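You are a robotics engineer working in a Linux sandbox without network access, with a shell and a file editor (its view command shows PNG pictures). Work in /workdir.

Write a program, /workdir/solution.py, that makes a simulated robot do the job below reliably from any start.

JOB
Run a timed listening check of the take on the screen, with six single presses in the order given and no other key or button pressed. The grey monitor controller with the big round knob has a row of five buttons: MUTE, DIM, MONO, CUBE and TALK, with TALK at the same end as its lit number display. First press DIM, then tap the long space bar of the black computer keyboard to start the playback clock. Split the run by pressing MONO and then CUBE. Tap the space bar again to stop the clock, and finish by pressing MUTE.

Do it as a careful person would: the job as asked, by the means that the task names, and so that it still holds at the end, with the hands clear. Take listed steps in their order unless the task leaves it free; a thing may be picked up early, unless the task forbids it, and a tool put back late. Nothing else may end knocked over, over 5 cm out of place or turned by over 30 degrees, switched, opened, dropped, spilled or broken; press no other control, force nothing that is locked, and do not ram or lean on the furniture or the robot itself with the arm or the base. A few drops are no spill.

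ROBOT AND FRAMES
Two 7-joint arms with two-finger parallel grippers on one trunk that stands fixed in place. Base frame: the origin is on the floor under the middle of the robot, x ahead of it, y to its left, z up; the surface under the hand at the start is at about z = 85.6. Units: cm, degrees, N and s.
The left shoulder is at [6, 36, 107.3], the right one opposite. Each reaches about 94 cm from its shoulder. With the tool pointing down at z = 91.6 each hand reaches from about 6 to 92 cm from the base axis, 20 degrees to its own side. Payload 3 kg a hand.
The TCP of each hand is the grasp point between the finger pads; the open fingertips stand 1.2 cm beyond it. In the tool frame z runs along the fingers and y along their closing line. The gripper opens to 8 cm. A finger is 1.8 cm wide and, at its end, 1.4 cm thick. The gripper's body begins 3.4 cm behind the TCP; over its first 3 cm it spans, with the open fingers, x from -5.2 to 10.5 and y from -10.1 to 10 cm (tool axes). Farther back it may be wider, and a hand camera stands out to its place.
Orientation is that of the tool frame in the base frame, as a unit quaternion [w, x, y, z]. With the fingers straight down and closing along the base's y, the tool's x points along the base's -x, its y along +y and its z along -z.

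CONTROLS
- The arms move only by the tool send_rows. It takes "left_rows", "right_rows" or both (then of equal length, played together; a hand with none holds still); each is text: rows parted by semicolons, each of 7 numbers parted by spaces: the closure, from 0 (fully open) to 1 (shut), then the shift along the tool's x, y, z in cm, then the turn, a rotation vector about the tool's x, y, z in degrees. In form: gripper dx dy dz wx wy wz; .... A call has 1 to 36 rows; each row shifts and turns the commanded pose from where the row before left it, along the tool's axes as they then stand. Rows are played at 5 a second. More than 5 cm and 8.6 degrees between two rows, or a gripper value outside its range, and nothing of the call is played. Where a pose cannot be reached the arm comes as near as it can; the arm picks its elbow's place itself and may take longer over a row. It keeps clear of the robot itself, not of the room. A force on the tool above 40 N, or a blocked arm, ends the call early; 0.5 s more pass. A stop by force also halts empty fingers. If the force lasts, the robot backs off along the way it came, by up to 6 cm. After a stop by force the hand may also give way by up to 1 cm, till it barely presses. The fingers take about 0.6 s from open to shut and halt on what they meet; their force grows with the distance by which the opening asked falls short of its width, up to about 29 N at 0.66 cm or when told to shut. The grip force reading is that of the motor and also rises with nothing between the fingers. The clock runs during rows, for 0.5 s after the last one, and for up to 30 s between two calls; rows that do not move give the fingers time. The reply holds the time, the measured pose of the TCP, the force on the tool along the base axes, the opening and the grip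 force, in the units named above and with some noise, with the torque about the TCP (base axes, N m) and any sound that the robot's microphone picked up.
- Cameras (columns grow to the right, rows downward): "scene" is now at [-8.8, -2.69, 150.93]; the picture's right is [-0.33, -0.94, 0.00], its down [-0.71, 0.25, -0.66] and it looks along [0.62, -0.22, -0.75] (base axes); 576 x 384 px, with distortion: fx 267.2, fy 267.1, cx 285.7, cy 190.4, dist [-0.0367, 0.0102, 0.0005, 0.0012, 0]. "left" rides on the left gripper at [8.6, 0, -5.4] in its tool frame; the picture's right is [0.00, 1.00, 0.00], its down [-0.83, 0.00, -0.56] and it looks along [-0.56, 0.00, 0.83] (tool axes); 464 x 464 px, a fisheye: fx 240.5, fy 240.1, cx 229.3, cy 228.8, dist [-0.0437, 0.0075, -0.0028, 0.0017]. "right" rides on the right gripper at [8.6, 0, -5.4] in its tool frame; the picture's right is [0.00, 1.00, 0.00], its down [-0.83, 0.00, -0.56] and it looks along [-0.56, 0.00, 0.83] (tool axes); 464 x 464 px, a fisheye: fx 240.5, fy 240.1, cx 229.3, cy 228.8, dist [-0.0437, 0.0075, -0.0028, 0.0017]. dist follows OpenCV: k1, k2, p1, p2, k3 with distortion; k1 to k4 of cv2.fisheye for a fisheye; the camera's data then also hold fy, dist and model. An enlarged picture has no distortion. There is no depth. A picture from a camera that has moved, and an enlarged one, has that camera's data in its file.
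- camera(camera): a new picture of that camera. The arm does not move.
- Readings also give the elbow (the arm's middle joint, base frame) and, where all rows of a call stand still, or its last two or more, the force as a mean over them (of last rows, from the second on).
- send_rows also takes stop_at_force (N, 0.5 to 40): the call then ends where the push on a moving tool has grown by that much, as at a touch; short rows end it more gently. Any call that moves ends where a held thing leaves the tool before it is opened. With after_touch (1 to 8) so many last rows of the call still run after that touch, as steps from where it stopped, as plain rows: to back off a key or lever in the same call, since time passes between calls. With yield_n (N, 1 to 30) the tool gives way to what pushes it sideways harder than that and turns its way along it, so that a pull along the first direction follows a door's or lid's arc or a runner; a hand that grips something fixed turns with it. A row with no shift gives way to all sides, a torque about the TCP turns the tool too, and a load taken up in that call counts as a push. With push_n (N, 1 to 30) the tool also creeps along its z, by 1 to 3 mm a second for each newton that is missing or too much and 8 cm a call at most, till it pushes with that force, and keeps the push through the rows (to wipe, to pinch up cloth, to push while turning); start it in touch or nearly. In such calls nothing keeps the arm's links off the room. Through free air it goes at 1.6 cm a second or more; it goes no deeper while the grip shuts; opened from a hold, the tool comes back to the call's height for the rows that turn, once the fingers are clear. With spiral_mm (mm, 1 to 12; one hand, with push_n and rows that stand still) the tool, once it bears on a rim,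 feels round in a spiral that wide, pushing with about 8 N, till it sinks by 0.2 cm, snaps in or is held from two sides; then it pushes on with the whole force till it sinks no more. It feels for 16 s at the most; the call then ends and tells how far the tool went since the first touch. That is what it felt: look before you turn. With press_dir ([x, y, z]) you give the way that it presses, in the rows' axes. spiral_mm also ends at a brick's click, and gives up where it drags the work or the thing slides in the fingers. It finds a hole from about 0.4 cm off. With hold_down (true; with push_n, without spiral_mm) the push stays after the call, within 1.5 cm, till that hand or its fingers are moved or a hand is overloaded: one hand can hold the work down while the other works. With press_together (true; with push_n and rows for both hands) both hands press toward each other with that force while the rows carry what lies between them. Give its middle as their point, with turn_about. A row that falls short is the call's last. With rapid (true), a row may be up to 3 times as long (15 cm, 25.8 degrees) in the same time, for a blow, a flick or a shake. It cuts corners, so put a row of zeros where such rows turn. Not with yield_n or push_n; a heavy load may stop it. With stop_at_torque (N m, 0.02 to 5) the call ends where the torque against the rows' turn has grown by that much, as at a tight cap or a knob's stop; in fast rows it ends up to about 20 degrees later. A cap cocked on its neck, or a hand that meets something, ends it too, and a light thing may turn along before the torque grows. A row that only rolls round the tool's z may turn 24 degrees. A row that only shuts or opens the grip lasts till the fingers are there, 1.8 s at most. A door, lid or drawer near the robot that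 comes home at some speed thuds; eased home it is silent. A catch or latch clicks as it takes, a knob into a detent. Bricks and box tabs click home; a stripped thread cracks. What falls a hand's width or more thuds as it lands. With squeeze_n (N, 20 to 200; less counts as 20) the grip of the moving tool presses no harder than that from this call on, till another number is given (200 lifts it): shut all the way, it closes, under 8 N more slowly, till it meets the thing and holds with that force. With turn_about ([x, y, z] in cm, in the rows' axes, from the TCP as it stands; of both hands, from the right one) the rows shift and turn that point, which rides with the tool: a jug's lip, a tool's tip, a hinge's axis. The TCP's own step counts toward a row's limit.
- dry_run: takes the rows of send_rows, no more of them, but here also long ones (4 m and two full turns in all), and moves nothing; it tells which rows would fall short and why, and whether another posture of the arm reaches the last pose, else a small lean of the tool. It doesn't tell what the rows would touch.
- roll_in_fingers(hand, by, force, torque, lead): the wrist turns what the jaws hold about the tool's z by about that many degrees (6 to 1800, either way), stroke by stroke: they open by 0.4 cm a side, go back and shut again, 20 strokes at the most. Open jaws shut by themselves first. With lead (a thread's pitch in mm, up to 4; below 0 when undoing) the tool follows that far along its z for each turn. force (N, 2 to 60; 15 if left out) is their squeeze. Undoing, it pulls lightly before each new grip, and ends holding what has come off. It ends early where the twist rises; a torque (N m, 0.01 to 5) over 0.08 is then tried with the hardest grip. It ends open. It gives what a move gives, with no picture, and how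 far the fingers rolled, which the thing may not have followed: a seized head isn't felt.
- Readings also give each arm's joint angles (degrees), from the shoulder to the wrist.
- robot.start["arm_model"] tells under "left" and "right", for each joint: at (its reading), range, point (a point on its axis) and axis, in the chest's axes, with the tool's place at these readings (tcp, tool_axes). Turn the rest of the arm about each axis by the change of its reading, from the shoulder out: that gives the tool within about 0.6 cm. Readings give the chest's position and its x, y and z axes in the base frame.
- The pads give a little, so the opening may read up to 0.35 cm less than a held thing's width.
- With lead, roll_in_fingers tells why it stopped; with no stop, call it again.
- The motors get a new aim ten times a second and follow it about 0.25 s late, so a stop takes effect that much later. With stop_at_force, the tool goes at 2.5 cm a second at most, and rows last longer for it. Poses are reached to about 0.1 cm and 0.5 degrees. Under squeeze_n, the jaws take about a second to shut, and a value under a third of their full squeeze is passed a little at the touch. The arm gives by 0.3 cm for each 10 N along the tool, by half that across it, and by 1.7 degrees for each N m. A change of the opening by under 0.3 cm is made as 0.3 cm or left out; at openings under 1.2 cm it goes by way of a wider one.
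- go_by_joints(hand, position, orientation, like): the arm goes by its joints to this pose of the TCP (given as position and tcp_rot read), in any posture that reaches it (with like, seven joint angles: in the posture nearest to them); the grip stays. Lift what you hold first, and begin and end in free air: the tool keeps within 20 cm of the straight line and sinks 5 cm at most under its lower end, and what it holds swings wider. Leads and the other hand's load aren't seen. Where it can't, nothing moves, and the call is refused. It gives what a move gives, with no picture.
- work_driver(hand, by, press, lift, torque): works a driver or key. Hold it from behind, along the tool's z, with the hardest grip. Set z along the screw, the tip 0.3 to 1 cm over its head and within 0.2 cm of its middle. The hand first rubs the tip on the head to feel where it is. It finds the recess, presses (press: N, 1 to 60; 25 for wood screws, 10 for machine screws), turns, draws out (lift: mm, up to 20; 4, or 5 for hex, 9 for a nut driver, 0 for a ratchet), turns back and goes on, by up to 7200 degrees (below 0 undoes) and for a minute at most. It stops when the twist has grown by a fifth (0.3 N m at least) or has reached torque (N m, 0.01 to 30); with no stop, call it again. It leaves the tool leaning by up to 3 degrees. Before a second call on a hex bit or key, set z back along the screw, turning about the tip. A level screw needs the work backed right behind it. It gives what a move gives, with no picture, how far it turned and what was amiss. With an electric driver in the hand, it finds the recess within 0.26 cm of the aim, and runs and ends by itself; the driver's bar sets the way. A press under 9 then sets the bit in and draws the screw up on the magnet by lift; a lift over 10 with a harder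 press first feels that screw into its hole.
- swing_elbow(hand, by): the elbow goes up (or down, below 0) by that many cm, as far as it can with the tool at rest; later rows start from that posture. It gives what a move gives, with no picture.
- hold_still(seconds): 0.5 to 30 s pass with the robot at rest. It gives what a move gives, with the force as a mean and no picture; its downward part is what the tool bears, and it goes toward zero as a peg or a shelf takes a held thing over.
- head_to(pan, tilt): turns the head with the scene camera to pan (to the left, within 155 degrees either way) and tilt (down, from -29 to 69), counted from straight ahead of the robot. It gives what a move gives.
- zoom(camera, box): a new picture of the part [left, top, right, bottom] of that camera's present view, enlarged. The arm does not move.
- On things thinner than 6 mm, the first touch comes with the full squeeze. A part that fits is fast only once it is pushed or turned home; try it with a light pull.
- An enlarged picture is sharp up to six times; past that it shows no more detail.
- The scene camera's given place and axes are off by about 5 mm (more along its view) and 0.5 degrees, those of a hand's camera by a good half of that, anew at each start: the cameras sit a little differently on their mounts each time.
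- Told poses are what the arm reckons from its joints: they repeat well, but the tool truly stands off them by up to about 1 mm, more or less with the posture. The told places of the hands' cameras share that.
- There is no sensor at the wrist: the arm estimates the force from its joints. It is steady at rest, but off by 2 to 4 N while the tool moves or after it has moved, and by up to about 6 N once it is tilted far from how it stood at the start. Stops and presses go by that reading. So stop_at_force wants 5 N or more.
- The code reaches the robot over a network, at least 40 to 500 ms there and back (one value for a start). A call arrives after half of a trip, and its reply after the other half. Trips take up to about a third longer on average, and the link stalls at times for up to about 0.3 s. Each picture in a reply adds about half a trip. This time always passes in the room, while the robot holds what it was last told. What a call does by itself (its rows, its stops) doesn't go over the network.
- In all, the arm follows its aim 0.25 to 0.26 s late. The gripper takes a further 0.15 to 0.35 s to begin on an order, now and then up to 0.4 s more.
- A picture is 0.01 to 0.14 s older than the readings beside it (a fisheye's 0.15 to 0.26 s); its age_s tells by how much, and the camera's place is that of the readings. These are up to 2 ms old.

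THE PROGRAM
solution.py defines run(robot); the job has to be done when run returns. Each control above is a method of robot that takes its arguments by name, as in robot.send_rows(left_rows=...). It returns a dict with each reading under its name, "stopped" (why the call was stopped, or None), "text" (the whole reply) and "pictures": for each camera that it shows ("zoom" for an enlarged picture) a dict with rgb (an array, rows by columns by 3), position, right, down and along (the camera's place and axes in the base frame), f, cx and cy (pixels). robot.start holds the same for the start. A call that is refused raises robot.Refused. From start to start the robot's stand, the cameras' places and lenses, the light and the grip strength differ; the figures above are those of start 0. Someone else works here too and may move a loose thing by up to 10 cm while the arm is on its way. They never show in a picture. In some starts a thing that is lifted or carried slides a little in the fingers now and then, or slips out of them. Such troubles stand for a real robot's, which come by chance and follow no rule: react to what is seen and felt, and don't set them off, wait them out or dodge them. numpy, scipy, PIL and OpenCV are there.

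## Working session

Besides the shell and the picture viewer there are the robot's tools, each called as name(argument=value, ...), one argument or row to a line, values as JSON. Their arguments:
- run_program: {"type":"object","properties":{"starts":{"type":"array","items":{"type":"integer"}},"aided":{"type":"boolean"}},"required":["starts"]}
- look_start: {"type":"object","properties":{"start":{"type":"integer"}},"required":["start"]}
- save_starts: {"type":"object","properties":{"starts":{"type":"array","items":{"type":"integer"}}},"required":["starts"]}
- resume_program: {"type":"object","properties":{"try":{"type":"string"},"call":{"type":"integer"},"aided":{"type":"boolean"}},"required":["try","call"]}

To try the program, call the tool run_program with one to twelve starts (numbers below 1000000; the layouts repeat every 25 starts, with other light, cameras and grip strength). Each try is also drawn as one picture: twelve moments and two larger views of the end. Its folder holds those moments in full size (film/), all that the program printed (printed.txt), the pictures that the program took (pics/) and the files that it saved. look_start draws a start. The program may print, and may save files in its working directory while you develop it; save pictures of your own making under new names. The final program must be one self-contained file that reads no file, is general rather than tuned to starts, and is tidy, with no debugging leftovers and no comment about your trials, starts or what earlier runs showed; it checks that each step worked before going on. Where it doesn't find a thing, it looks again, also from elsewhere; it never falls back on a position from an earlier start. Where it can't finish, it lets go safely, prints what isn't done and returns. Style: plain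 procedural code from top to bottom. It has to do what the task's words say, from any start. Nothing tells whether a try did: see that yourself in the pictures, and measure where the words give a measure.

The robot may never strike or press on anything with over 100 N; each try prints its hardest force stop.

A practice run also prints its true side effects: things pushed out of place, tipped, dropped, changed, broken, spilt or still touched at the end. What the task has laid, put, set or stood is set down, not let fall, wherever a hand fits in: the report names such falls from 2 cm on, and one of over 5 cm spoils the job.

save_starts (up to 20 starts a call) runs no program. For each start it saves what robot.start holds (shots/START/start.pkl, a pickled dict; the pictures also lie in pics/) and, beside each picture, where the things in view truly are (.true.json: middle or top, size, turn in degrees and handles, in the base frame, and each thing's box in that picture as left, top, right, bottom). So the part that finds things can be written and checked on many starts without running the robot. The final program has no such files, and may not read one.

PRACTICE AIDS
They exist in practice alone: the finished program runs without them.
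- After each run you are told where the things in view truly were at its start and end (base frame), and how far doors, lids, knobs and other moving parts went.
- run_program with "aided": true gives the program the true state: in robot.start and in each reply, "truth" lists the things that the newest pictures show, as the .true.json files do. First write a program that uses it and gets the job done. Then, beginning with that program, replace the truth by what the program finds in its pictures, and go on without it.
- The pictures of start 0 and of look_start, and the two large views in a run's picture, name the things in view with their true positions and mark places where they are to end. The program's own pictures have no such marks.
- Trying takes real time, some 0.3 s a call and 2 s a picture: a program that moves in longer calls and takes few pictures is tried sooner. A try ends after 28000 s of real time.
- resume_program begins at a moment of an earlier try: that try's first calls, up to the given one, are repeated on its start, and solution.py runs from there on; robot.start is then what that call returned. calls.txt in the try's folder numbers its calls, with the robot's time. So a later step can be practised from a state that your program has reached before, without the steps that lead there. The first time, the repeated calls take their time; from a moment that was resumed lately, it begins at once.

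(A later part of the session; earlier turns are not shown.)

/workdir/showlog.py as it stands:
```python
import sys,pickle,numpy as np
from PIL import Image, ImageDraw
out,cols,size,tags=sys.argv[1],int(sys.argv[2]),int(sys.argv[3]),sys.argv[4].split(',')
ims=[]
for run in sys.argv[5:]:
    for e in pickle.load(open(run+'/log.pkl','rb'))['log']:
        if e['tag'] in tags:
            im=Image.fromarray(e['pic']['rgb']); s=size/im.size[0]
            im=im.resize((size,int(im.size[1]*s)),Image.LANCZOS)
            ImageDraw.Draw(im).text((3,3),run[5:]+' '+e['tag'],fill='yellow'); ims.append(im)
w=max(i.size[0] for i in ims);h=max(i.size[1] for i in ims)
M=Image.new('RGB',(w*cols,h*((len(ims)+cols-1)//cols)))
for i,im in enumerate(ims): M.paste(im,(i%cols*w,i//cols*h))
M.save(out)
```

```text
truly, at the start (base frame, cm): dim button middle [36.7, 11.3, 89.4], slid to -0.0 (shut 0.0, open 0.2); Space key middle [53.7, -19.0, 87.3], slid to -0.0 (shut 0.0, open 0.3); mono button middle [36.7, 8.9, 89.4], slid to -0.0 (shut 0.0, open 0.2); cube button middle [36.7, 6.5, 89.4], slid to -0.0 (shut 0.0, open 0.2); mute button middle [36.7, 13.7, 89.4], slid to -0.0 (shut 0.0, open 0.2); upper equaliser low knob middle [74.5, -22.7, 109.4], turned to 0.0 degrees (shut -135.0, open 135.0); upper equaliser mid knob middle [74.5, -26.7, 109.4], turned to 0.0 degrees (shut -135.0, open 135.0); upper equaliser gain knob middle [74.5, -18.7, 109.5], turned to -68.0 degrees (shut -135.0, open 135.0); lower equaliser low knob middle [74.5, -22.7, 105.1], turned to 68.0 degrees (shut -135.0, open 135.0); lower equaliser mid knob middle [74.5, -26.7, 105.1], turned to 0.0 degrees (shut -135.0, open 135.0); lower equaliser gain knob middle [74.5, -18.7, 105.1], turned to 0.0 degrees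 (shut -135.0, open 135.0); upper equaliser high knob middle [74.5, -30.7, 109.4], turned to 0.0 degrees (shut -135.0, open 135.0); lower equaliser high knob middle [74.5, -30.7, 105.2], turned to -68.0 degrees (shut -135.0, open 135.0); upper equaliser phase button middle [75.2, -15.2, 108.8], slid to -0.0 (shut 0.0, open 0.2); compressor link button middle [75.2, -23.8, 100.6], slid to -0.0 (shut 0.0, open 0.2); left compressor output knob middle [74.5, -19.8, 100.6], turned to 40.0 degrees (shut -135.0, open 135.0)
truly, at the end (base frame, cm): dim button middle [36.7, 11.3, 89.4], slid to -0.0 (shut 0.0, open 0.2); Space key middle [53.7, -19.0, 87.3], slid to -0.0 (shut 0.0, open 0.3); mono button middle [36.7, 8.9, 89.4], slid to -0.0 (shut 0.0, open 0.2); cube button middle [36.7, 6.5, 89.4], slid to -0.0 (shut 0.0, open 0.2); mute button middle [36.7, 13.7, 89.4], slid to -0.0 (shut 0.0, open 0.2); B key middle [55.6, -18.7, 87.3], slid to -0.0 (shut 0.0, open 0.3); V key middle [55.5, -16.8, 87.3], slid to -0.0 (shut 0.0, open 0.3); N key middle [55.6, -20.6, 87.3], slid to -0.0 (shut 0.0, open 0.3); G key middle [57.4, -17.7, 87.3], slid to -0.0 (shut 0.0, open 0.3); C key middle [55.5, -15.0, 87.3], slid to -0.0 (shut 0.0, open 0.3); H key middle [57.5, -19.6, 87.3], slid to -0.0 (shut 0.0, open 0.3); M key middle [55.7, -22.5, 87.3], slid to -0.0 (shut 0.0, open 0.3); F key middle [57.4, -15.9, 87.3], slid to -0.0 (shut 0.0, open 0.3); J key middle [57.5, -21.5, 87.3], slid to -0.0 (shut 0.0, open 0.3); X key middle [55.4, -13.1, 87.3], slid to -0.0 (shut 0.0, open 0.3); Y key middle [59.3, -19.1, 87.3], slid to -0.0 (shut 0.0, open 0.3)
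truly, parts that move: dim button slides from 0 (shut) to 2 (open) mm: -0 at the start, -0 to 1 on the way, -0 at the end; Space key slides from 0 (shut) to 3 (open) mm: -0 at the start, -0 to -0 on the way, -0 at the end; mono button slides from 0 (shut) to 2 (open) mm: -0 at the start, -0 to -0 on the way, -0 at the end; cube button slides from 0 (shut) to 2 (open) mm: -0 at the start, -0 to -0 on the way, -0 at the end; mute button slides from 0 (shut) to 2 (open) mm: -0 at the start, -0 to -0 on the way, -0 at the end; upper equaliser low knob turns from -135 (shut) to 135 (open) degrees: 0 at the start, 0 to 0 on the way, 0 at the end; upper equaliser mid knob turns from -135 (shut) to 135 (open) degrees: 0 at the start, 0 to 0 on the way, 0 at the end; upper equaliser gain knob turns from -135 (shut) to 135 (open) degrees: -68 at the start, -68 to -68 on the way, -68 at the end
10 [ 0.02  0.14  0.39  0.06 -0.13 -0.11] [38.22  8.83 89.59] 0.029
click 12 [ 0.02 -0.02 -0.14]
[ 53.73 -19.03  87.6 ]
[ 53.69 -18.99  87.6 ]
[ 53.65 -19.02  87.6 ]

start 6: the program ran to its end; ended at 74 s after 59 calls; force stops 0; side effects: none; picture: runs/016_start6/film.png
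truly, at the start (base frame, cm): dim button middle [36.7, 6.3, 89.4], slid to -0.0 (shut 0.0, open 0.2); Space key middle [53.7, -24.0, 87.3], slid to -0.0 (shut 0.0, open 0.3); mono button middle [36.7, 3.9, 89.4], slid to -0.0 (shut 0.0, open 0.2); cube button middle [36.7, 1.5, 89.4], slid to -0.0 (shut 0.0, open 0.2); mute button middle [36.7, 8.7, 89.4], slid to -0.0 (shut 0.0, open 0.2); power sequencer main button middle [75.2, 29.1, 108.8], slid to -0.0 (shut 0.0, open 0.2); power sequencer desk button middle [75.2, 27.0, 108.8], slid to -0.0 (shut 0.0, open 0.2); power sequencer rack button middle [75.2, 24.9, 108.8], slid to -0.0 (shut 0.0, open 0.2); power sequencer valve button middle [75.2, 22.8, 108.8], slid to -0.0 (shut 0.0, open 0.2); audio interface pad button middle [75.2, 28.0, 105.7], slid to -0.0 (shut 0.0, open 0.2); audio interface tone button middle [75.2, 29.7, 105.7], slid to -0.0 (shut 0.0, open 0.2); audio interface gain knob middle [74.5, 32.4, 105.0], turned to 0.0 degrees (shut -135.0, open 135.0); power sequencer amp button middle [75.2, 20.6, 108.8], slid to -0.0 (shut 0.0, open 0.2); audio interface meter button middle [75.2, 28.0, 103.8], slid to -0.0 (shut 0.0, open 0.2); audio interface link button middle [75.2, 29.7, 103.8], slid to -0.0 (shut 0.0, open 0.2); upper equaliser gain knob middle [74.5, -23.7, 109.5], turned to -68.0 degrees (shut -135.0, open 135.0)
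truly, at the end (base frame, cm): dim button middle [36.7, 6.3, 89.4], slid to -0.0 (shut 0.0, open 0.2); Space key middle [53.7, -24.0, 87.3], slid to -0.0 (shut 0.0, open 0.3); mono button middle [36.7, 3.9, 89.4], slid to -0.0 (shut 0.0, open 0.2); cube button middle [36.7, 1.5, 89.4], slid to -0.0 (shut 0.0, open 0.2); mute button middle [36.7, 8.7, 89.4], slid to -0.0 (shut 0.0, open 0.2); N key middle [55.6, -25.6, 87.3], slid to -0.0 (shut 0.0, open 0.3); B key middle [55.6, -23.7, 87.3], slid to -0.0 (shut 0.0, open 0.3); M key middle [55.7, -27.5, 87.3], slid to -0.0 (shut 0.0, open 0.3); H key middle [57.5, -24.6, 87.3], slid to -0.0 (shut 0.0, open 0.3); V key middle [55.5, -21.8, 87.3], slid to -0.0 (shut 0.0, open 0.3); J key middle [57.5, -26.5, 87.3], slid to -0.0 (shut 0.0, open 0.3); G key middle [57.4, -22.7, 87.3], slid to -0.0 (shut 0.0, open 0.3); comma key middle [55.7, -29.3, 87.3], slid to -0.0 (shut 0.0, open 0.3); K key middle [57.6, -28.4, 87.3], slid to -0.0 (shut 0.0, open 0.3); Y key middle [59.3, -24.1, 87.3], slid to -0.0 (shut 0.0, open 0.3); U key middle [59.4, -26.0, 87.3], slid to -0.0 (shut 0.0, open 0.3)
truly, parts that move: dim button slides from 0 (shut) to 2 (open) mm: -0 at the start, -0 to 1.2 on the way, -0 at the end; Space key slides from 0 (shut) to 3 (open) mm: -0 at the start, -0 to -0 on the way, -0 at the end; mono button slides from 0 (shut) to 2 (open) mm: -0 at the start, -0 to -0 on the way, -0 at the end; cube button slides from 0 (shut) to 2 (open) mm: -0 at the start, -0 to -0 on the way, -0 at the end; mute button slides from 0 (shut) to 2 (open) mm: -0 at the start, -0 to -0 on the way, -0 at the end; power sequencer main button slides from 0 (shut) to 2 (open) mm: -0 at the start, -0 to -0 on the way, -0 at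 the end; power sequencer desk button slides from 0 (shut) to 2 (open) mm: -0 at the start, -0 to -0 on the way, -0 at the end; power sequencer rack button slides from 0 (shut) to 2 (open) mm: -0 at the start, -0 to -0 on the way, -0 at the end
10 [ 0.2  -0.22  0.03 -0.01  0.14 -0.08] [38.19  3.85 89.51] 0.033
click 12 [-0.005 -0.01  -0.17 ]
[ 53.67 -23.97  87.6 ]
None
None

start 7: the program ran to its end; ended at 86 s after 59 calls; force stops 0; side effects: none; picture: runs/016_start7/film.png
truly, at the start (base frame, cm): dim button middle [41.7, 11.3, 89.4], slid to -0.0 (shut 0.0, open 0.2); Space key middle [58.7, -19.0, 87.3], slid to -0.0 (shut 0.0, open 0.3); mono button middle [41.7, 8.9, 89.4], slid to -0.0 (shut 0.0, open 0.2); cube button middle [41.7, 6.5, 89.4], slid to -0.0 (shut 0.0, open 0.2); mute button middle [41.7, 13.7, 89.4], slid to -0.0 (shut 0.0, open 0.2); spare valve middle [56.3, 37.7, 91.7], turned -86.0 degrees; power sequencer desk button middle [80.2, 31.9, 108.8], slid to -0.0 (shut 0.0, open 0.2); power sequencer rack button middle [80.2, 29.8, 108.8], slid to -0.0 (shut 0.0, open 0.2); power sequencer main button middle [80.2, 34.0, 108.8], slid to -0.0 (shut 0.0, open 0.2); power sequencer valve button middle [80.2, 27.7, 108.8], slid to -0.0 (shut 0.0, open 0.2); audio interface pad button middle [80.2, 32.9, 105.7], slid to -0.0 (shut 0.0, open 0.2); audio interface tone button middle [80.2, 34.6, 105.7], slid to -0.0 (shut 0.0, open 0.2); valve stand middle [56.5, 35.0, 87.0], turned -86.0 degrees; audio interface gain knob middle [79.5, 37.4, 105.0], turned to 0.0 degrees (shut -135.0, open 135.0); power sequencer amp button middle [80.2, 25.6, 108.8], slid to -0.0 (shut 0.0, open 0.2); audio interface meter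 button middle [80.2, 32.9, 103.8], slid to -0.0 (shut 0.0, open 0.2)
truly, at the end (base frame, cm): dim button middle [41.7, 11.3, 89.4], slid to -0.0 (shut 0.0, open 0.2); Space key middle [58.7, -19.0, 87.3], slid to -0.0 (shut 0.0, open 0.3); mono button middle [41.7, 8.9, 89.4], slid to -0.0 (shut 0.0, open 0.2); cube button middle [41.7, 6.5, 89.4], slid to -0.0 (shut 0.0, open 0.2); mute button middle [41.7, 13.7, 89.4], slid to -0.0 (shut 0.0, open 0.2); B key middle [60.6, -18.7, 87.3], slid to -0.0 (shut 0.0, open 0.3); N key middle [60.6, -20.6, 87.3], slid to -0.0 (shut 0.0, open 0.3); V key middle [60.5, -16.8, 87.3], slid to -0.0 (shut 0.0, open 0.3); H key middle [62.5, -19.6, 87.3], slid to -0.0 (shut 0.0, open 0.3); G key middle [62.4, -17.7, 87.3], slid to -0.0 (shut 0.0, open 0.3); M key middle [60.7, -22.5, 87.3], slid to -0.0 (shut 0.0, open 0.3); J key middle [62.5, -21.5, 87.3], slid to -0.0 (shut 0.0, open 0.3); C key middle [60.5, -15.0, 87.3], slid to -0.0 (shut 0.0, open 0.3); F key middle [62.4, -15.9, 87.3], slid to -0.0 (shut 0.0, open 0.3); Y key middle [64.3, -19.1, 87.3], slid to -0.0 (shut 0.0, open 0.3); T key middle [64.3, -17.2, 87.3], slid to -0.0 (shut 0.0, open 0.3)
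truly, parts that move: dim button slides from 0 (shut) to 2 (open) mm: -0 at the start, -0 to 1.1 on the way, -0 at the end; Space key slides from 0 (shut) to 3 (open) mm: -0 at the start, -0 to -0 on the way, -0 at the end; mono button slides from 0 (shut) to 2 (open) mm: -0 at the start, -0 to -0 on the way, -0 at the end; cube button slides from 0 (shut) to 2 (open) mm: -0 at the start, -0 to -0 on the way, -0 at the end; mute button slides from 0 (shut) to 2 (open) mm: -0 at the start, -0 to -0 on the way, -0 at the end; power sequencer desk button slides from 0 (shut) to 2 (open) mm: -0 at the start, -0 to -0 on the way, -0 at the end; power sequencer rack button slides from 0 (shut) to 2 (open) mm: -0 at the start, -0 to -0 on the way, -0 at the end; power sequencer main button slides from 0 (shut) to 2 (open) mm: -0 at the start, -0 to -0 on the way, -0 at the end
10 [ 0.14  0.15  0.12 -0.1   0.15 -0.09] [43.16  8.85 89.56] 0.021
click 12 [ 0.02 -0.03 -0.13]
None
None
None

start 8: the program ran to its end; ended at 78 s after 57 calls; force stops 0; side effects: none; picture: runs/016_start8/film.png
truly, at the start (base frame, cm): dim button middle [36.7, 11.3, 89.4], slid to -0.0 (shut 0.0, open 0.2); Space key middle [53.7, -19.0, 87.3], slid to -0.0 (shut 0.0, open 0.3); mono button middle [36.7, 8.9, 89.4], slid to -0.0 (shut 0.0, open 0.2); cube button middle [36.7, 6.5, 89.4], slid to -0.0 (shut 0.0, open 0.2); mute button middle [36.7, 13.7, 89.4], slid to -0.0 (shut 0.0, open 0.2); upper equaliser gain knob middle [74.5, -18.7, 109.5], turned to -68.0 degrees (shut -135.0, open 135.0); upper equaliser phase button middle [75.2, -15.2, 108.8], slid to -0.0 (shut 0.0, open 0.2); upper equaliser low knob middle [74.5, -22.7, 109.4], turned to 0.0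 degrees (shut -135.0, open 135.0); upper equaliser line button middle [75.2, -13.5, 108.8], slid to -0.0 (shut 0.0, open 0.2); lower equaliser gain knob middle [74.5, -18.7, 105.1], turned to 0.0 degrees (shut -135.0, open 135.0); upper equaliser input knob middle [74.5, -10.5, 109.4], turned to 0.0 degrees (shut -135.0, open 135.0); lower equaliser low knob middle [74.5, -22.7, 105.1], turned to 68.0 degrees (shut -135.0, open 135.0); lower equaliser phase button middle [75.2, -15.2, 104.6], slid to -0.0 (shut 0.0, open 0.2); upper equaliser mid knob middle [74.5, -26.7, 109.4], turned to 0.0 degrees (shut -135.0, open 135.0); lower equaliser line button middle [75.2, -13.5, 104.6], slid to -0.0 (shut 0.0, open 0.2); lower equaliser input knob middle [74.5, -10.5, 105.2], turned to -68.0 degrees (shut -135.0, open 135.0)
truly, at the end (base frame, cm): dim button middle [36.7, 11.3, 89.4], slid to -0.0 (shut 0.0, open 0.2); Space key middle [53.7, -19.0, 87.3], slid to -0.0 (shut 0.0, open 0.3); mono button middle [36.7, 8.9, 89.4], slid to -0.0 (shut 0.0, open 0.2); cube button middle [36.7, 6.5, 89.4], slid to -0.0 (shut 0.0, open 0.2); mute button middle [36.7, 13.7, 89.4], slid to -0.0 (shut 0.0, open 0.2); B key middle [55.6, -18.7, 87.3], slid to -0.0 (shut 0.0, open 0.3); N key middle [55.6, -20.6, 87.3], slid to -0.0 (shut 0.0, open 0.3); V key middle [55.5, -16.8, 87.3], slid to -0.0 (shut 0.0, open 0.3); H key middle [57.5, -19.6, 87.3], slid to -0.0 (shut 0.0, open 0.3); G key middle [57.4, -17.7, 87.3], slid to -0.0 (shut 0.0, open 0.3); M key middle [55.7, -22.5, 87.3], slid to -0.0 (shut 0.0, open 0.3); J key middle [57.5, -21.5, 87.3], slid to -0.0 (shut 0.0, open 0.3); F key middle [57.4, -15.9, 87.3], slid to -0.0 (shut 0.0, open 0.3); C key middle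 [55.5, -15.0, 87.3], slid to -0.0 (shut 0.0, open 0.3); Y key middle [59.3, -19.1, 87.3], slid to -0.0 (shut 0.0, open 0.3); T key middle [59.3, -17.2, 87.3], slid to -0.0 (shut 0.0, open 0.3)
truly, parts that move: dim button slides from 0 (shut) to 2 (open) mm: -0 at the start, -0 to 1.1 on the way, -0 at the end; Space key slides from 0 (shut) to 3 (open) mm: -0 at the start, -0 to -0 on the way, -0 at the end; mono button slides from 0 (shut) to 2 (open) mm: -0 at the start, -0 to -0 on the way, -0 at the end; cube button slides from 0 (shut) to 2 (open) mm: -0 at the start, -0 to -0 on the way, -0 at the end; mute button slides from 0 (shut) to 2 (open) mm: -0 at the start, -0 to -0 on the way, -0 at the end; upper equaliser gain knob turns from -135 (shut) to 135 (open) degrees: -68 at the start, -68 to -68 on the way, -68 at the end; upper equaliser phase button slides from 0 (shut) to 2 (open) mm: -0 at the start, -0 to -0 on the way, -0 at the end; upper equaliser low knob turns from -135 (shut) to 135 (open) degrees: 0 at the start, 0 to 0 on the way, 0 at the end
10 [-0.05  0.36  0.5  -0.17 -0.13 -0.3 ] [38.23  8.96 89.55] 0.04
click 10 [-0.005  0.03  -0.13 ]
None
None
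[ 53.83 -20.36  87.6 ]

start 9: the program ran to its end; ended at 71 s after 58 calls; force stops 0; side effects: none; picture: runs/016_start9/film.png
truly, at the start (base frame, cm): dim button middle [36.7, 6.3, 89.4], slid to -0.0 (shut 0.0, open 0.2); Space key middle [53.7, -24.0, 87.3], slid to -0.0 (shut 0.0, open 0.3); mono button middle [36.7, 3.9, 89.4], slid to -0.0 (shut 0.0, open 0.2); cube button middle [36.7, 1.5, 89.4], slid to -0.0 (shut 0.0, open 0.2); mute button middle [36.7, 8.7, 89.4], slid to -0.0 (shut 0.0, open 0.2); upper equaliser gain knob middle [74.5, -23.7, 109.5], turned to -68.0 degrees (shut -135.0, open 135.0); upper equaliser low knob middle [74.5, -27.7, 109.4], turned to 0.0 degrees (shut -135.0, open 135.0); upper equaliser phase button middle [75.2, -20.2, 108.8], slid to -0.0 (shut 0.0, open 0.2); upper equaliser line button middle [75.2, -18.5, 108.8], slid to -0.0 (shut 0.0, open 0.2); lower equaliser gain knob middle [74.5, -23.7, 105.1], turned to 0.0 degrees (shut -135.0, open 135.0); upper equaliser input knob middle [74.5, -15.5, 109.4], turned to 0.0 degrees (shut -135.0, open 135.0); upper equaliser mid knob middle [74.5, -31.7, 109.4], turned to 0.0 degrees (shut -135.0, open 135.0); lower equaliser low knob middle [74.5, -27.7, 105.1], turned to 68.0 degrees (shut -135.0, open 135.0); lower equaliser input knob middle [74.5, -15.5, 105.2], turned to -68.0 degrees (shut -135.0, open 135.0); lower equaliser mid knob middle [74.5, -31.7, 105.1], turned to 0.0 degrees (shut -135.0, open 135.0); upper equaliser high knob middle [74.5, -35.7, 109.4], turned to 0.0 degrees (shut -135.0, open 135.0)
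truly, at the end (base frame, cm): dim button middle [36.7, 6.3, 89.4], slid to -0.0 (shut 0.0, open 0.2); Space key middle [53.7, -24.0, 87.3], slid to -0.0 (shut 0.0, open 0.3); mono button middle [36.7, 3.9, 89.4], slid to -0.0 (shut 0.0, open 0.2); cube button middle [36.7, 1.5, 89.4], slid to -0.0 (shut 0.0, open 0.2); mute button middle [36.7, 8.7, 89.4], slid to -0.0 (shut 0.0, open 0.2); B key middle [55.6, -23.7, 87.3], slid to -0.0 (shut 0.0, open 0.3); N key middle [55.6, -25.6, 87.3], slid to -0.0 (shut 0.0, open 0.3); V key middle [55.5, -21.8, 87.3], slid to -0.0 (shut 0.0, open 0.3); M key middle [55.6, -27.5, 87.3], slid to -0.0 (shut 0.0, open 0.3); H key middle [57.5, -24.6, 87.3], slid to -0.0 (shut 0.0, open 0.3); G key middle [57.4, -22.7, 87.3], slid to -0.0 (shut 0.0, open 0.3); J key middle [57.5, -26.5, 87.3], slid to -0.0 (shut 0.0, open 0.3); C key middle [55.5, -20.0, 87.3], slid to -0.0 (shut 0.0, open 0.3); F key middle [57.4, -20.9, 87.3], slid to -0.0 (shut 0.0, open 0.3); comma key middle [55.7, -29.4, 87.3], slid to -0.0 (shut 0.0, open 0.3); K key middle [57.6, -28.4, 87.3], slid to -0.0 (shut 0.0, open 0.3)
truly, parts that move: dim button slides from 0 (shut) to 2 (open) mm: -0 at the start, -0 to 0.4 on the way, -0 at the end; Space key slides from 0 (shut) to 3 (open) mm: -0 at the start, -0 to -0 on the way, -0 at the end; mono button slides from 0 (shut) to 2 (open) mm: -0 at the start, -0 to -0 on the way, -0 at the end; cube button slides from 0 (shut) to 2 (open) mm: -0 at the start, -0 to -0 on the way, -0 at the end; mute button slides from 0 (shut) to 2 (open) mm: -0 at the start, -0 to -0 on the way, -0 at the end; upper equaliser gain knob turns from -135 (shut) to 135 (open) degrees: -68 at the start, -68 to -68 on the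 way, -68 at the end; upper equaliser low knob turns from -135 (shut) to 135 (open) degrees: 0 at the start, 0 to 0 on the way, 0 at the end; upper equaliser phase button slides from 0 (shut) to 2 (open) mm: -0 at the start, -0 to -0 on the way, -0 at the end
10 [-0.18  0.05  0.14 -0.09 -0.07  0.15] [38.19  3.79 89.59] 0.039
click 11 [ 0.02  0.05 -0.09]
None
None
None

start 10: the program ran to its end; ended at 65 s after 59 calls; force stops 0; side effects: none; picture: runs/016_start10/film.png
truly, at the start (base frame, cm): dim button middle [41.7, 11.3, 89.4], slid to -0.0 (shut 0.0, open 0.2); Space key middle [58.7, -19.0, 87.3], slid to -0.0 (shut 0.0, open 0.3); mono button middle [41.7, 8.9, 89.4], slid to -0.0 (shut 0.0, open 0.2); cube button middle [41.7, 6.5, 89.4], slid to -0.0 (shut 0.0, open 0.2); mute button middle [41.7, 13.7, 89.4], slid to -0.0 (shut 0.0, open 0.2); upper equaliser low knob middle [79.5, -22.7, 109.4], turned to 0.0 degrees (shut -135.0, open 135.0); upper equaliser gain knob middle [79.5, -18.7, 109.5], turned to -68.0 degrees (shut -135.0, open 135.0); lower equaliser low knob middle [79.5, -22.7, 105.1], turned to 68.0 degrees (shut -135.0, open 135.0); lower equaliser gain knob middle [79.5, -18.7, 105.1], turned to 0.0 degrees (shut -135.0, open 135.0); upper equaliser mid knob middle [79.5, -26.7, 109.4], turned to 0.0 degrees (shut -135.0, open 135.0); lower equaliser mid knob middle [79.5, -26.7, 105.1], turned to 0.0 degrees (shut -135.0, open 135.0); left compressor output knob middle [79.5, -19.8, 100.6], turned to 40.0 degrees (shut -135.0, open 135.0); lower equaliser phase button middle [80.2, -15.2, 104.6], slid to -0.0 (shut 0.0, open 0.2); upper equaliser high knob middle [79.5, -30.7, 109.4], turned to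 0.0 degrees (shut -135.0, open 135.0); lower equaliser high knob middle [79.5, -30.7, 105.2], turned to -68.0 degrees (shut -135.0, open 135.0); lower equaliser line button middle [80.2, -13.5, 104.6], slid to -0.0 (shut 0.0, open 0.2)
truly, at the end (base frame, cm): dim button middle [41.7, 11.3, 89.4], slid to -0.0 (shut 0.0, open 0.2); Space key middle [58.7, -19.0, 87.3], slid to -0.0 (shut 0.0, open 0.3); mono button middle [41.7, 8.9, 89.4], slid to -0.0 (shut 0.0, open 0.2); cube button middle [41.7, 6.5, 89.4], slid to -0.0 (shut 0.0, open 0.2); mute button middle [41.7, 13.7, 89.4], slid to -0.0 (shut 0.0, open 0.2); B key middle [60.6, -18.7, 87.3], slid to -0.0 (shut 0.0, open 0.3); N key middle [60.6, -20.6, 87.3], slid to -0.0 (shut 0.0, open 0.3); V key middle [60.5, -16.8, 87.3], slid to -0.0 (shut 0.0, open 0.3); M key middle [60.7, -22.5, 87.3], slid to -0.0 (shut 0.0, open 0.3); H key middle [62.5, -19.6, 87.3], slid to -0.0 (shut 0.0, open 0.3); G key middle [62.4, -17.7, 87.3], slid to -0.0 (shut 0.0, open 0.3); J key middle [62.5, -21.5, 87.3], slid to -0.0 (shut 0.0, open 0.3); C key middle [60.5, -15.0, 87.3], slid to -0.0 (shut 0.0, open 0.3); comma key middle [60.7, -24.4, 87.3], slid to -0.0 (shut 0.0, open 0.3); F key middle [62.4, -15.9, 87.3], slid to -0.0 (shut 0.0, open 0.3); K key middle [62.6, -23.4, 87.3], slid to -0.0 (shut 0.0, open 0.3)
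truly, parts that move: dim button slides from 0 (shut) to 2 (open) mm: -0 at the start, -0 to 1 on the way, -0 at the end; Space key slides from 0 (shut) to 3 (open) mm: -0 at the start, -0 to -0 on the way, -0 at the end; mono button slides from 0 (shut) to 2 (open) mm: -0 at the start, -0 to -0 on the way, -0 at the end; cube button slides from 0 (shut) to 2 (open) mm: -0 at the start, -0 to -0 on the way, -0 at the end; mute button slides from 0 (shut) to 2 (open) mm: -0 at the start, -0 to -0 on the way, -0 at the end; upper equaliser low knob turns from -135 (shut) to 135 (open) degrees: 0 at the start, 0 to 0 on the way, 0 at the end; upper equaliser gain knob turns from -135 (shut) to 135 (open) degrees: -68 at the start, -68 to -68 on the way, -68 at the end; lower equaliser low knob turns from -135 (shut) to 135 (open) degrees: 68 at the start, 68 to 68 on the way, 68 at the end
10 [ 0.24 -0.03  0.51  0.03  0.15 -0.07] [43.15  8.85 89.54] 0.077
click 12 [-0.03 -0.01 -0.12]
None
None
None

start 11: the program ran to its end; ended at 68 s after 58 calls; force stops 0; side effects: none; picture: runs/016_start11/film.png
truly, at the start (base frame, cm): dim button middle [36.7, 11.3, 89.4], slid to -0.0 (shut 0.0, open 0.2); Space key middle [53.7, -19.0, 87.3], slid to -0.0 (shut 0.0, open 0.3); mono button middle [36.7, 8.9, 89.4], slid to -0.0 (shut 0.0, open 0.2); cube button middle [36.7, 6.5, 89.4], slid to -0.0 (shut 0.0, open 0.2); mute button middle [36.7, 13.7, 89.4], slid to -0.0 (shut 0.0, open 0.2); upper equaliser gain knob middle [74.5, -18.7, 109.5], turned to -68.0 degrees (shut -135.0, open 135.0); lower equaliser gain knob middle [74.5, -18.7, 105.1], turned to 0.0 degrees (shut -135.0, open 135.0); lower equaliser low knob middle [74.5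, -22.7, 105.1], turned to 68.0 degrees (shut -135.0, open 135.0); lower equaliser mid knob middle [74.5, -26.7, 105.1], turned to 0.0 degrees (shut -135.0, open 135.0); upper equaliser phase button middle [75.2, -15.2, 108.8], slid to -0.0 (shut 0.0, open 0.2); left compressor output knob middle [74.5, -19.8, 100.6], turned to 40.0 degrees (shut -135.0, open 135.0); lower equaliser phase button middle [75.2, -15.2, 104.6], slid to -0.0 (shut 0.0, open 0.2); power sequencer main button middle [75.2, 34.0, 108.8], slid to -0.0 (shut 0.0, open 0.2); power sequencer desk button middle [75.2, 31.9, 108.8], slid to -0.0 (shut 0.0, open 0.2); left compressor release knob middle [74.5, -15.1, 100.7], turned to -68.0 degrees (shut -135.0, open 135.0); lower equaliser line button middle [75.2, -13.5, 104.6], slid to -0.0 (shut 0.0, open 0.2)
truly, at the end (base frame, cm): dim button middle [36.7, 11.3, 89.4], slid to -0.0 (shut 0.0, open 0.2); Space key middle [53.7, -19.0, 87.3], slid to -0.0 (shut 0.0, open 0.3); mono button middle [36.7, 8.9, 89.4], slid to -0.0 (shut 0.0, open 0.2); cube button middle [36.7, 6.5, 89.4], slid to -0.0 (shut 0.0, open 0.2); mute button middle [36.7, 13.7, 89.4], slid to -0.0 (shut 0.0, open 0.2); N key middle [55.6, -20.6, 87.3], slid to -0.0 (shut 0.0, open 0.3); B key middle [55.6, -18.7, 87.3], slid to -0.0 (shut 0.0, open 0.3); M key middle [55.7, -22.5, 87.3], slid to -0.0 (shut 0.0, open 0.3); V key middle [55.5, -16.8, 87.3], slid to -0.0 (shut 0.0, open 0.3); H key middle [57.5, -19.6, 87.3], slid to -0.0 (shut 0.0, open 0.3); J key middle [57.5, -21.5, 87.3], slid to -0.0 (shut 0.0, open 0.3); G key middle [57.4, -17.7, 87.3], slid to -0.0 (shut 0.0, open 0.3); comma key middle [55.7, -24.4, 87.3], slid to -0.0 (shut 0.0, open 0.3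); K key middle [57.6, -23.4, 87.3], slid to -0.0 (shut 0.0, open 0.3); C key middle [55.5, -15.0, 87.3], slid to -0.0 (shut 0.0, open 0.3); F key middle [57.4, -15.9, 87.3], slid to -0.0 (shut 0.0, open 0.3)
truly, parts that move: dim button slides from 0 (shut) to 2 (open) mm: -0 at the start, -0 to 0.9 on the way, -0 at the end; Space key slides from 0 (shut) to 3 (open) mm: -0 at the start, -0 to -0 on the way, -0 at the end; mono button slides from 0 (shut) to 2 (open) mm: -0 at the start, -0 to -0 on the way, -0 at the end; cube button slides from 0 (shut) to 2 (open) mm: -0 at the start, -0 to -0 on the way, -0 at the end; mute button slides from 0 (shut) to 2 (open) mm: -0 at the start, -0 to -0 on the way, -0 at the end; upper equaliser gain knob turns from -135 (shut) to 135 (open) degrees: -68 at the start, -68 to -68 on the way, -68 at the end; lower equaliser gain knob turns from -135 (shut) to 135 (open) degrees: 0 at the start, 0 to 0 on the way, 0 at the end; lower equaliser low knob turns from -135 (shut) to 135 (open) degrees: 68 at the start, 68 to 68 on the way, 68 at the end
10 [-0.04 -0.01  0.39  0.04 -0.09  0.06] [38.18  8.92 89.55] 0.068
click 11 [ 0.005  0.11  -0.12 ]
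None
None
None

start 12: the program ran to its end; ended at 70 s after 56 calls; force stops 0; side effects: none; picture: runs/016_start12/film.png
truly, at the start (base frame, cm): dim button middle [36.7, 6.3, 89.4], slid to -0.0 (shut 0.0, open 0.2); Space key middle [53.7, -24.0, 87.3], slid to -0.0 (shut 0.0, open 0.3); mono button middle [36.7, 3.9, 89.4], slid to -0.0 (shut 0.0, open 0.2); cube button middle [36.7, 1.5, 89.4], slid to -0.0 (shut 0.0, open 0.2); mute button middle [36.7, 8.7, 89.4], slid to -0.0 (shut 0.0, open 0.2); upper equaliser gain knob middle [74.5, -23.7, 109.5], turned to -68.0 degrees (shut -135.0, open 135.0); upper equaliser phase button middle [75.2, -20.2, 108.8], slid to -0.0 (shut 0.0, open 0.2); upper equaliser input knob middle [74.5, -15.5, 109.4], turned to 0.0 degrees (shut -135.0, open 135.0); upper equaliser line button middle [75.2, -18.5, 108.8], slid to -0.0 (shut 0.0, open 0.2); lower equaliser gain knob middle [74.5, -23.7, 105.1], turned to 0.0 degrees (shut -135.0, open 135.0); upper equaliser low knob middle [74.5, -27.7, 109.4], turned to 0.0 degrees (shut -135.0, open 135.0); lower equaliser input knob middle [74.5, -15.5, 105.2], turned to -68.0 degrees (shut -135.0, open 135.0); lower equaliser phase button middle [75.2, -20.2, 104.6], slid to -0.0 (shut 0.0, open 0.2); lower equaliser line button middle [75.2, -18.5, 104.6], slid to -0.0 (shut 0.0, open 0.2); lower equaliser low knob middle [74.5, -27.7, 105.1], turned to 68.0 degrees (shut -135.0, open 135.0); left compressor release knob middle [74.5, -20.1, 100.7], turned to -68.0 degrees (shut -135.0, open 135.0)
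truly, at the end (base frame, cm): dim button middle [36.7, 6.3, 89.4], slid to -0.0 (shut 0.0, open 0.2); Space key middle [53.7, -24.0, 87.3], slid to -0.0 (shut 0.0, open 0.3); mono button middle [36.7, 3.9, 89.4], slid to -0.0 (shut 0.0, open 0.2); cube button middle [36.7, 1.5, 89.4], slid to -0.0 (shut 0.0, open 0.2); mute button middle [36.7, 8.7, 89.4], slid to -0.0 (shut 0.0, open 0.2); B key middle [55.6, -23.7, 87.3], slid to -0.0 (shut 0.0, open 0.3); N key middle [55.6, -25.6, 87.3], slid to -0.0 (shut 0.0, open 0.3); V key middle [55.5, -21.8, 87.3], slid to -0.0 (shut 0.0, open 0.3); M key middle [55.6, -27.5, 87.3], slid to -0.0 (shut 0.0, open 0.3); H key middle [57.5, -24.6, 87.3], slid to -0.0 (shut 0.0, open 0.3); G key middle [57.4, -22.7, 87.3], slid to -0.0 (shut 0.0, open 0.3); J key middle [57.5, -26.5, 87.3], slid to -0.0 (shut 0.0, open 0.3); C key middle [55.5, -20.0, 87.3], slid to -0.0 (shut 0.0, open 0.3); F key middle [57.4, -20.9, 87.3], slid to -0.0 (shut 0.0, open 0.3); comma key middle [55.7, -29.4, 87.3], slid to -0.0 (shut 0.0, open 0.3); K key middle [57.6, -28.4, 87.3], slid to -0.0 (shut 0.0, open 0.3)
truly, parts that move: dim button slides from 0 (shut) to 2 (open) mm: -0 at the start, -0 to 1 on the way, -0 at the end; Space key slides from 0 (shut) to 3 (open) mm: -0 at the start, -0 to -0 on the way, -0 at the end; mono button slides from 0 (shut) to 2 (open) mm: -0 at the start, -0 to -0 on the way, -0 at the end; cube button slides from 0 (shut) to 2 (open) mm: -0 at the start, -0 to -0 on the way, -0 at the end; mute button slides from 0 (shut) to 2 (open) mm: -0 at the start, -0 to -0 on the way, -0 at the end; upper equaliser gain knob turns from -135 (shut) to 135 (open) degrees: -68 at the start, -68 to -68 on the way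, -68 at the end; upper equaliser phase button slides from 0 (shut) to 2 (open) mm: -0 at the start, -0 to -0 on the way, -0 at the end; upper equaliser input knob turns from -135 (shut) to 135 (open) degrees: 0 at the start, 0 to 0 on the way, 0 at the end
10 [ 0.03  0.03  0.32 -0.13 -0.01 -0.05] [38.25  3.91 89.56] 0.034
click 9 [ 0.055  0.03  -0.09 ]
None
None
None

start 13: the program ran to its end; ended at 62 s after 57 calls; force stops 0; side effects: none; picture: runs/016_start13/film.png
truly, at the start (base frame, cm): dim button middle [41.7, 11.3, 89.4], slid to -0.0 (shut 0.0, open 0.2); Space key middle [58.7, -19.0, 87.3], slid to -0.0 (shut 0.0, open 0.3); mono button middle [41.7, 8.9, 89.4], slid to -0.0 (shut 0.0, open 0.2); cube button middle [41.7, 6.5, 89.4], slid to -0.0 (shut 0.0, open 0.2); mute button middle [41.7, 13.7, 89.4], slid to -0.0 (shut 0.0, open 0.2); upper equaliser gain knob middle [79.5, -18.7, 109.5], turned to -68.0 degrees (shut -135.0, open 135.0); lower equaliser gain knob middle [79.5, -18.7, 105.1], turned to 0.0 degrees (shut -135.0, open 135.0); lower equaliser low knob middle [79.5, -22.6, 105.1], turned to 68.0 degrees (shut -135.0, open 135.0); lower equaliser phase button middle [80.2, -15.1, 104.6], slid to -0.0 (shut 0.0, open 0.2); lower equaliser mid knob middle [79.5, -26.7, 105.1], turned to 0.0 degrees (shut -135.0, open 135.0); lower equaliser line button middle [80.2, -13.4, 104.6], slid to -0.0 (shut 0.0, open 0.2); left compressor output knob middle [79.5, -19.7, 100.6], turned to 40.0 degrees (shut -135.0, open 135.0); lower equaliser input knob middle [79.5, -10.5, 105.2], turned to -68.0 degrees (shut -135.0, open 135.0); spare valve middle [56.3, 37.7, 91.7], turned -86.0 degrees; left compressor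 release knob middle [79.5, -15.1, 100.7], turned to -68.0 degrees (shut -135.0, open 135.0); compressor link button middle [80.2, -23.7, 100.6], slid to -0.0 (shut 0.0, open 0.2)
truly, at the end (base frame, cm): dim button middle [41.7, 11.3, 89.4], slid to -0.0 (shut 0.0, open 0.2); Space key middle [58.7, -19.0, 87.3], slid to -0.0 (shut 0.0, open 0.3); mono button middle [41.7, 8.9, 89.4], slid to -0.0 (shut 0.0, open 0.2); cube button middle [41.7, 6.5, 89.4], slid to -0.0 (shut 0.0, open 0.2); mute button middle [41.7, 13.7, 89.4], slid to -0.0 (shut 0.0, open 0.2); B key middle [60.6, -18.7, 87.3], slid to -0.0 (shut 0.0, open 0.3); N key middle [60.6, -20.6, 87.3], slid to -0.0 (shut 0.0, open 0.3); V key middle [60.5, -16.8, 87.3], slid to -0.0 (shut 0.0, open 0.3); M key middle [60.7, -22.5, 87.3], slid to -0.0 (shut 0.0, open 0.3); H key middle [62.5, -19.6, 87.3], slid to -0.0 (shut 0.0, open 0.3); G key middle [62.4, -17.7, 87.3], slid to -0.0 (shut 0.0, open 0.3); J key middle [62.5, -21.5, 87.3], slid to -0.0 (shut 0.0, open 0.3); C key middle [60.5, -15.0, 87.3], slid to -0.0 (shut 0.0, open 0.3); F key middle [62.4, -15.8, 87.3], slid to -0.0 (shut 0.0, open 0.3); comma key middle [60.7, -24.3, 87.3], slid to -0.0 (shut 0.0, open 0.3); K key middle [62.6, -23.4, 87.3], slid to -0.0 (shut 0.0, open 0.3)
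truly, parts that move: dim button slides from 0 (shut) to 2 (open) mm: -0 at the start, -0 to 1 on the way, -0 at the end; Space key slides from 0 (shut) to 3 (open) mm: -0 at the start, -0 to -0 on the way, -0 at the end; mono button slides from 0 (shut) to 2 (open) mm: -0 at the start, -0 to -0 on the way, -0 at the end; cube button slides from 0 (shut) to 2 (open) mm: -0 at the start, -0 to -0 on the way, -0 at the end; mute button slides from 0 (shut) to 2 (open) mm: -0 at the start, -0 to -0 on the way, -0 at the end; upper equaliser gain knob turns from -135 (shut) to 135 (open) degrees: -68 at the start, -68 to -68 on the way, -68 at the end; lower equaliser gain knob turns from -135 (shut) to 135 (open) degrees: 0 at the start, 0 to 0 on the way, 0 at the end; lower equaliser low knob turns from -135 (shut) to 135 (open) degrees: 68 at the start, 68 to 68 on the way, 68 at the end
10 [ 0.05  0.1   0.25 -0.19  0.18 -0.05] [43.21  8.95 89.53] 0.061
click 10 [ 0.045 -0.07  -0.06 ]
[ 58.73 -18.87  87.6 ]
None
[ 58.69 -18.85  87.6 ]
```

```bash
cd /workdir && python showlog.py /tmp/a.png 6 310 kb runs/016_start{2,3,4,5,6,7,8,9,10,11,12,13}
```

```text
(no output)
```

View /tmp/a.png

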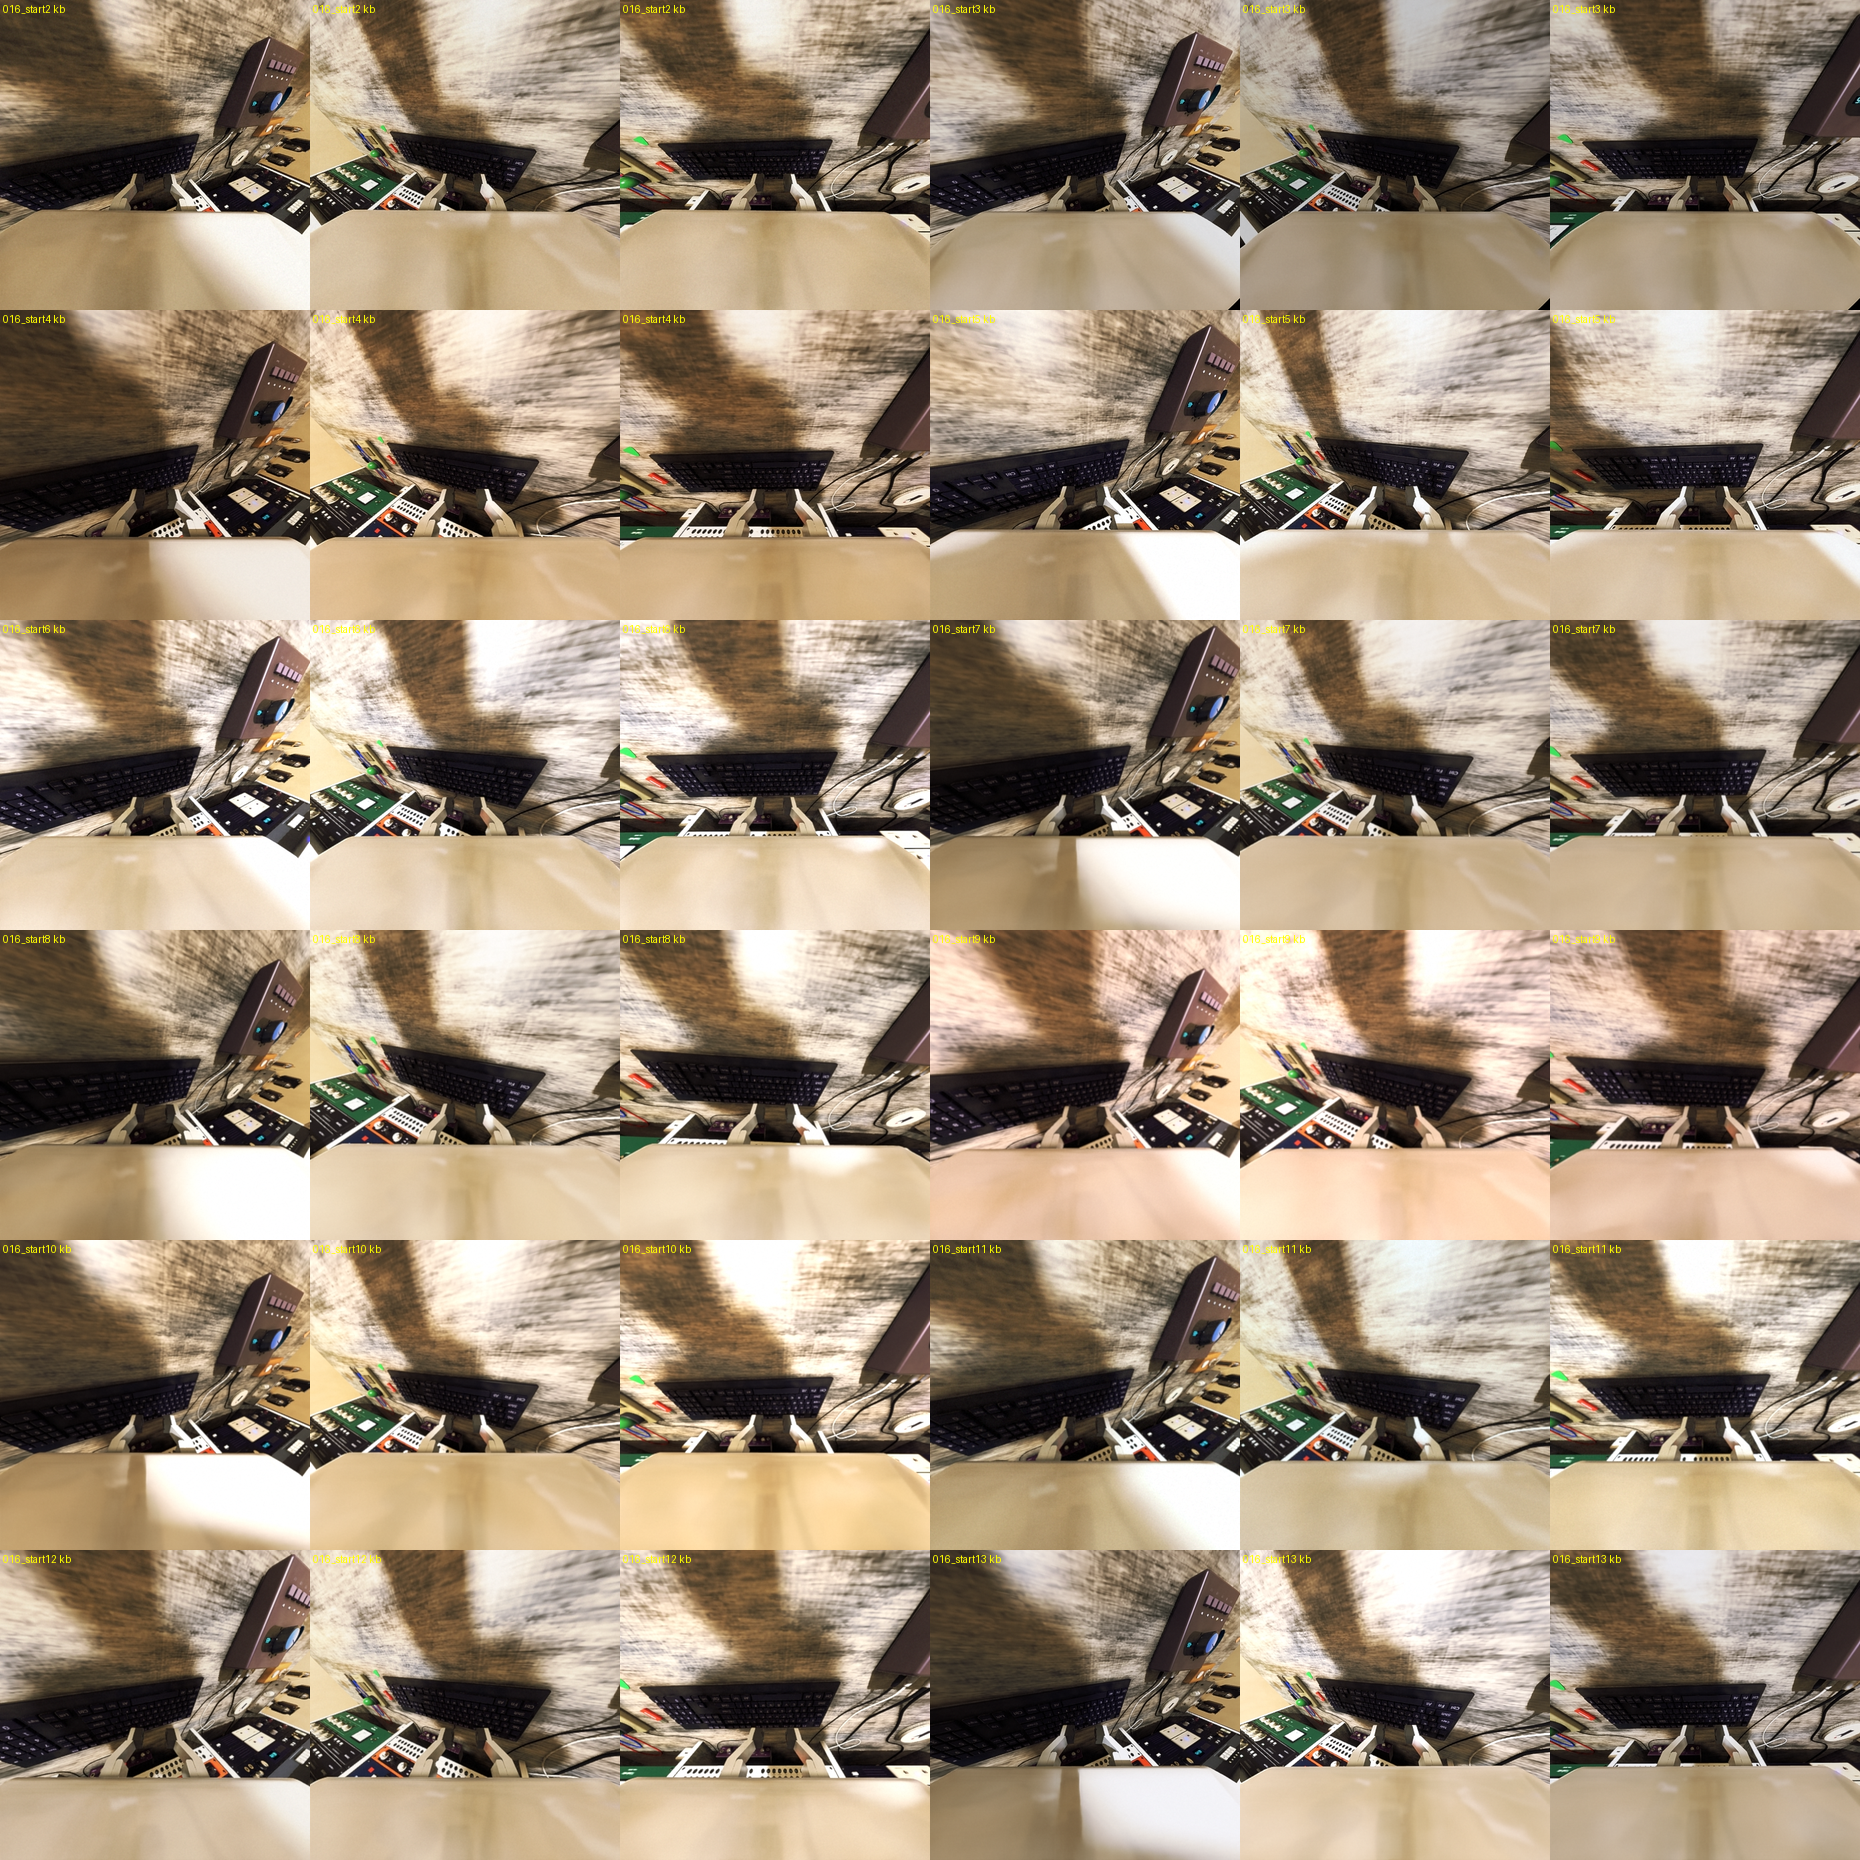

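```bash
cd /workdir && python showlog.py /tmp/a.png 8 200 before_far,after_far,before_near,after_near runs/016_start{2,3,4,5,6,7,8,9,10,11,12,13} && python showlog.py /tmp/b.png 4 400 room runs/016_start{2,3,4,5,6,7,8,9,10,11,12,13}
```

```text
(no output)
```

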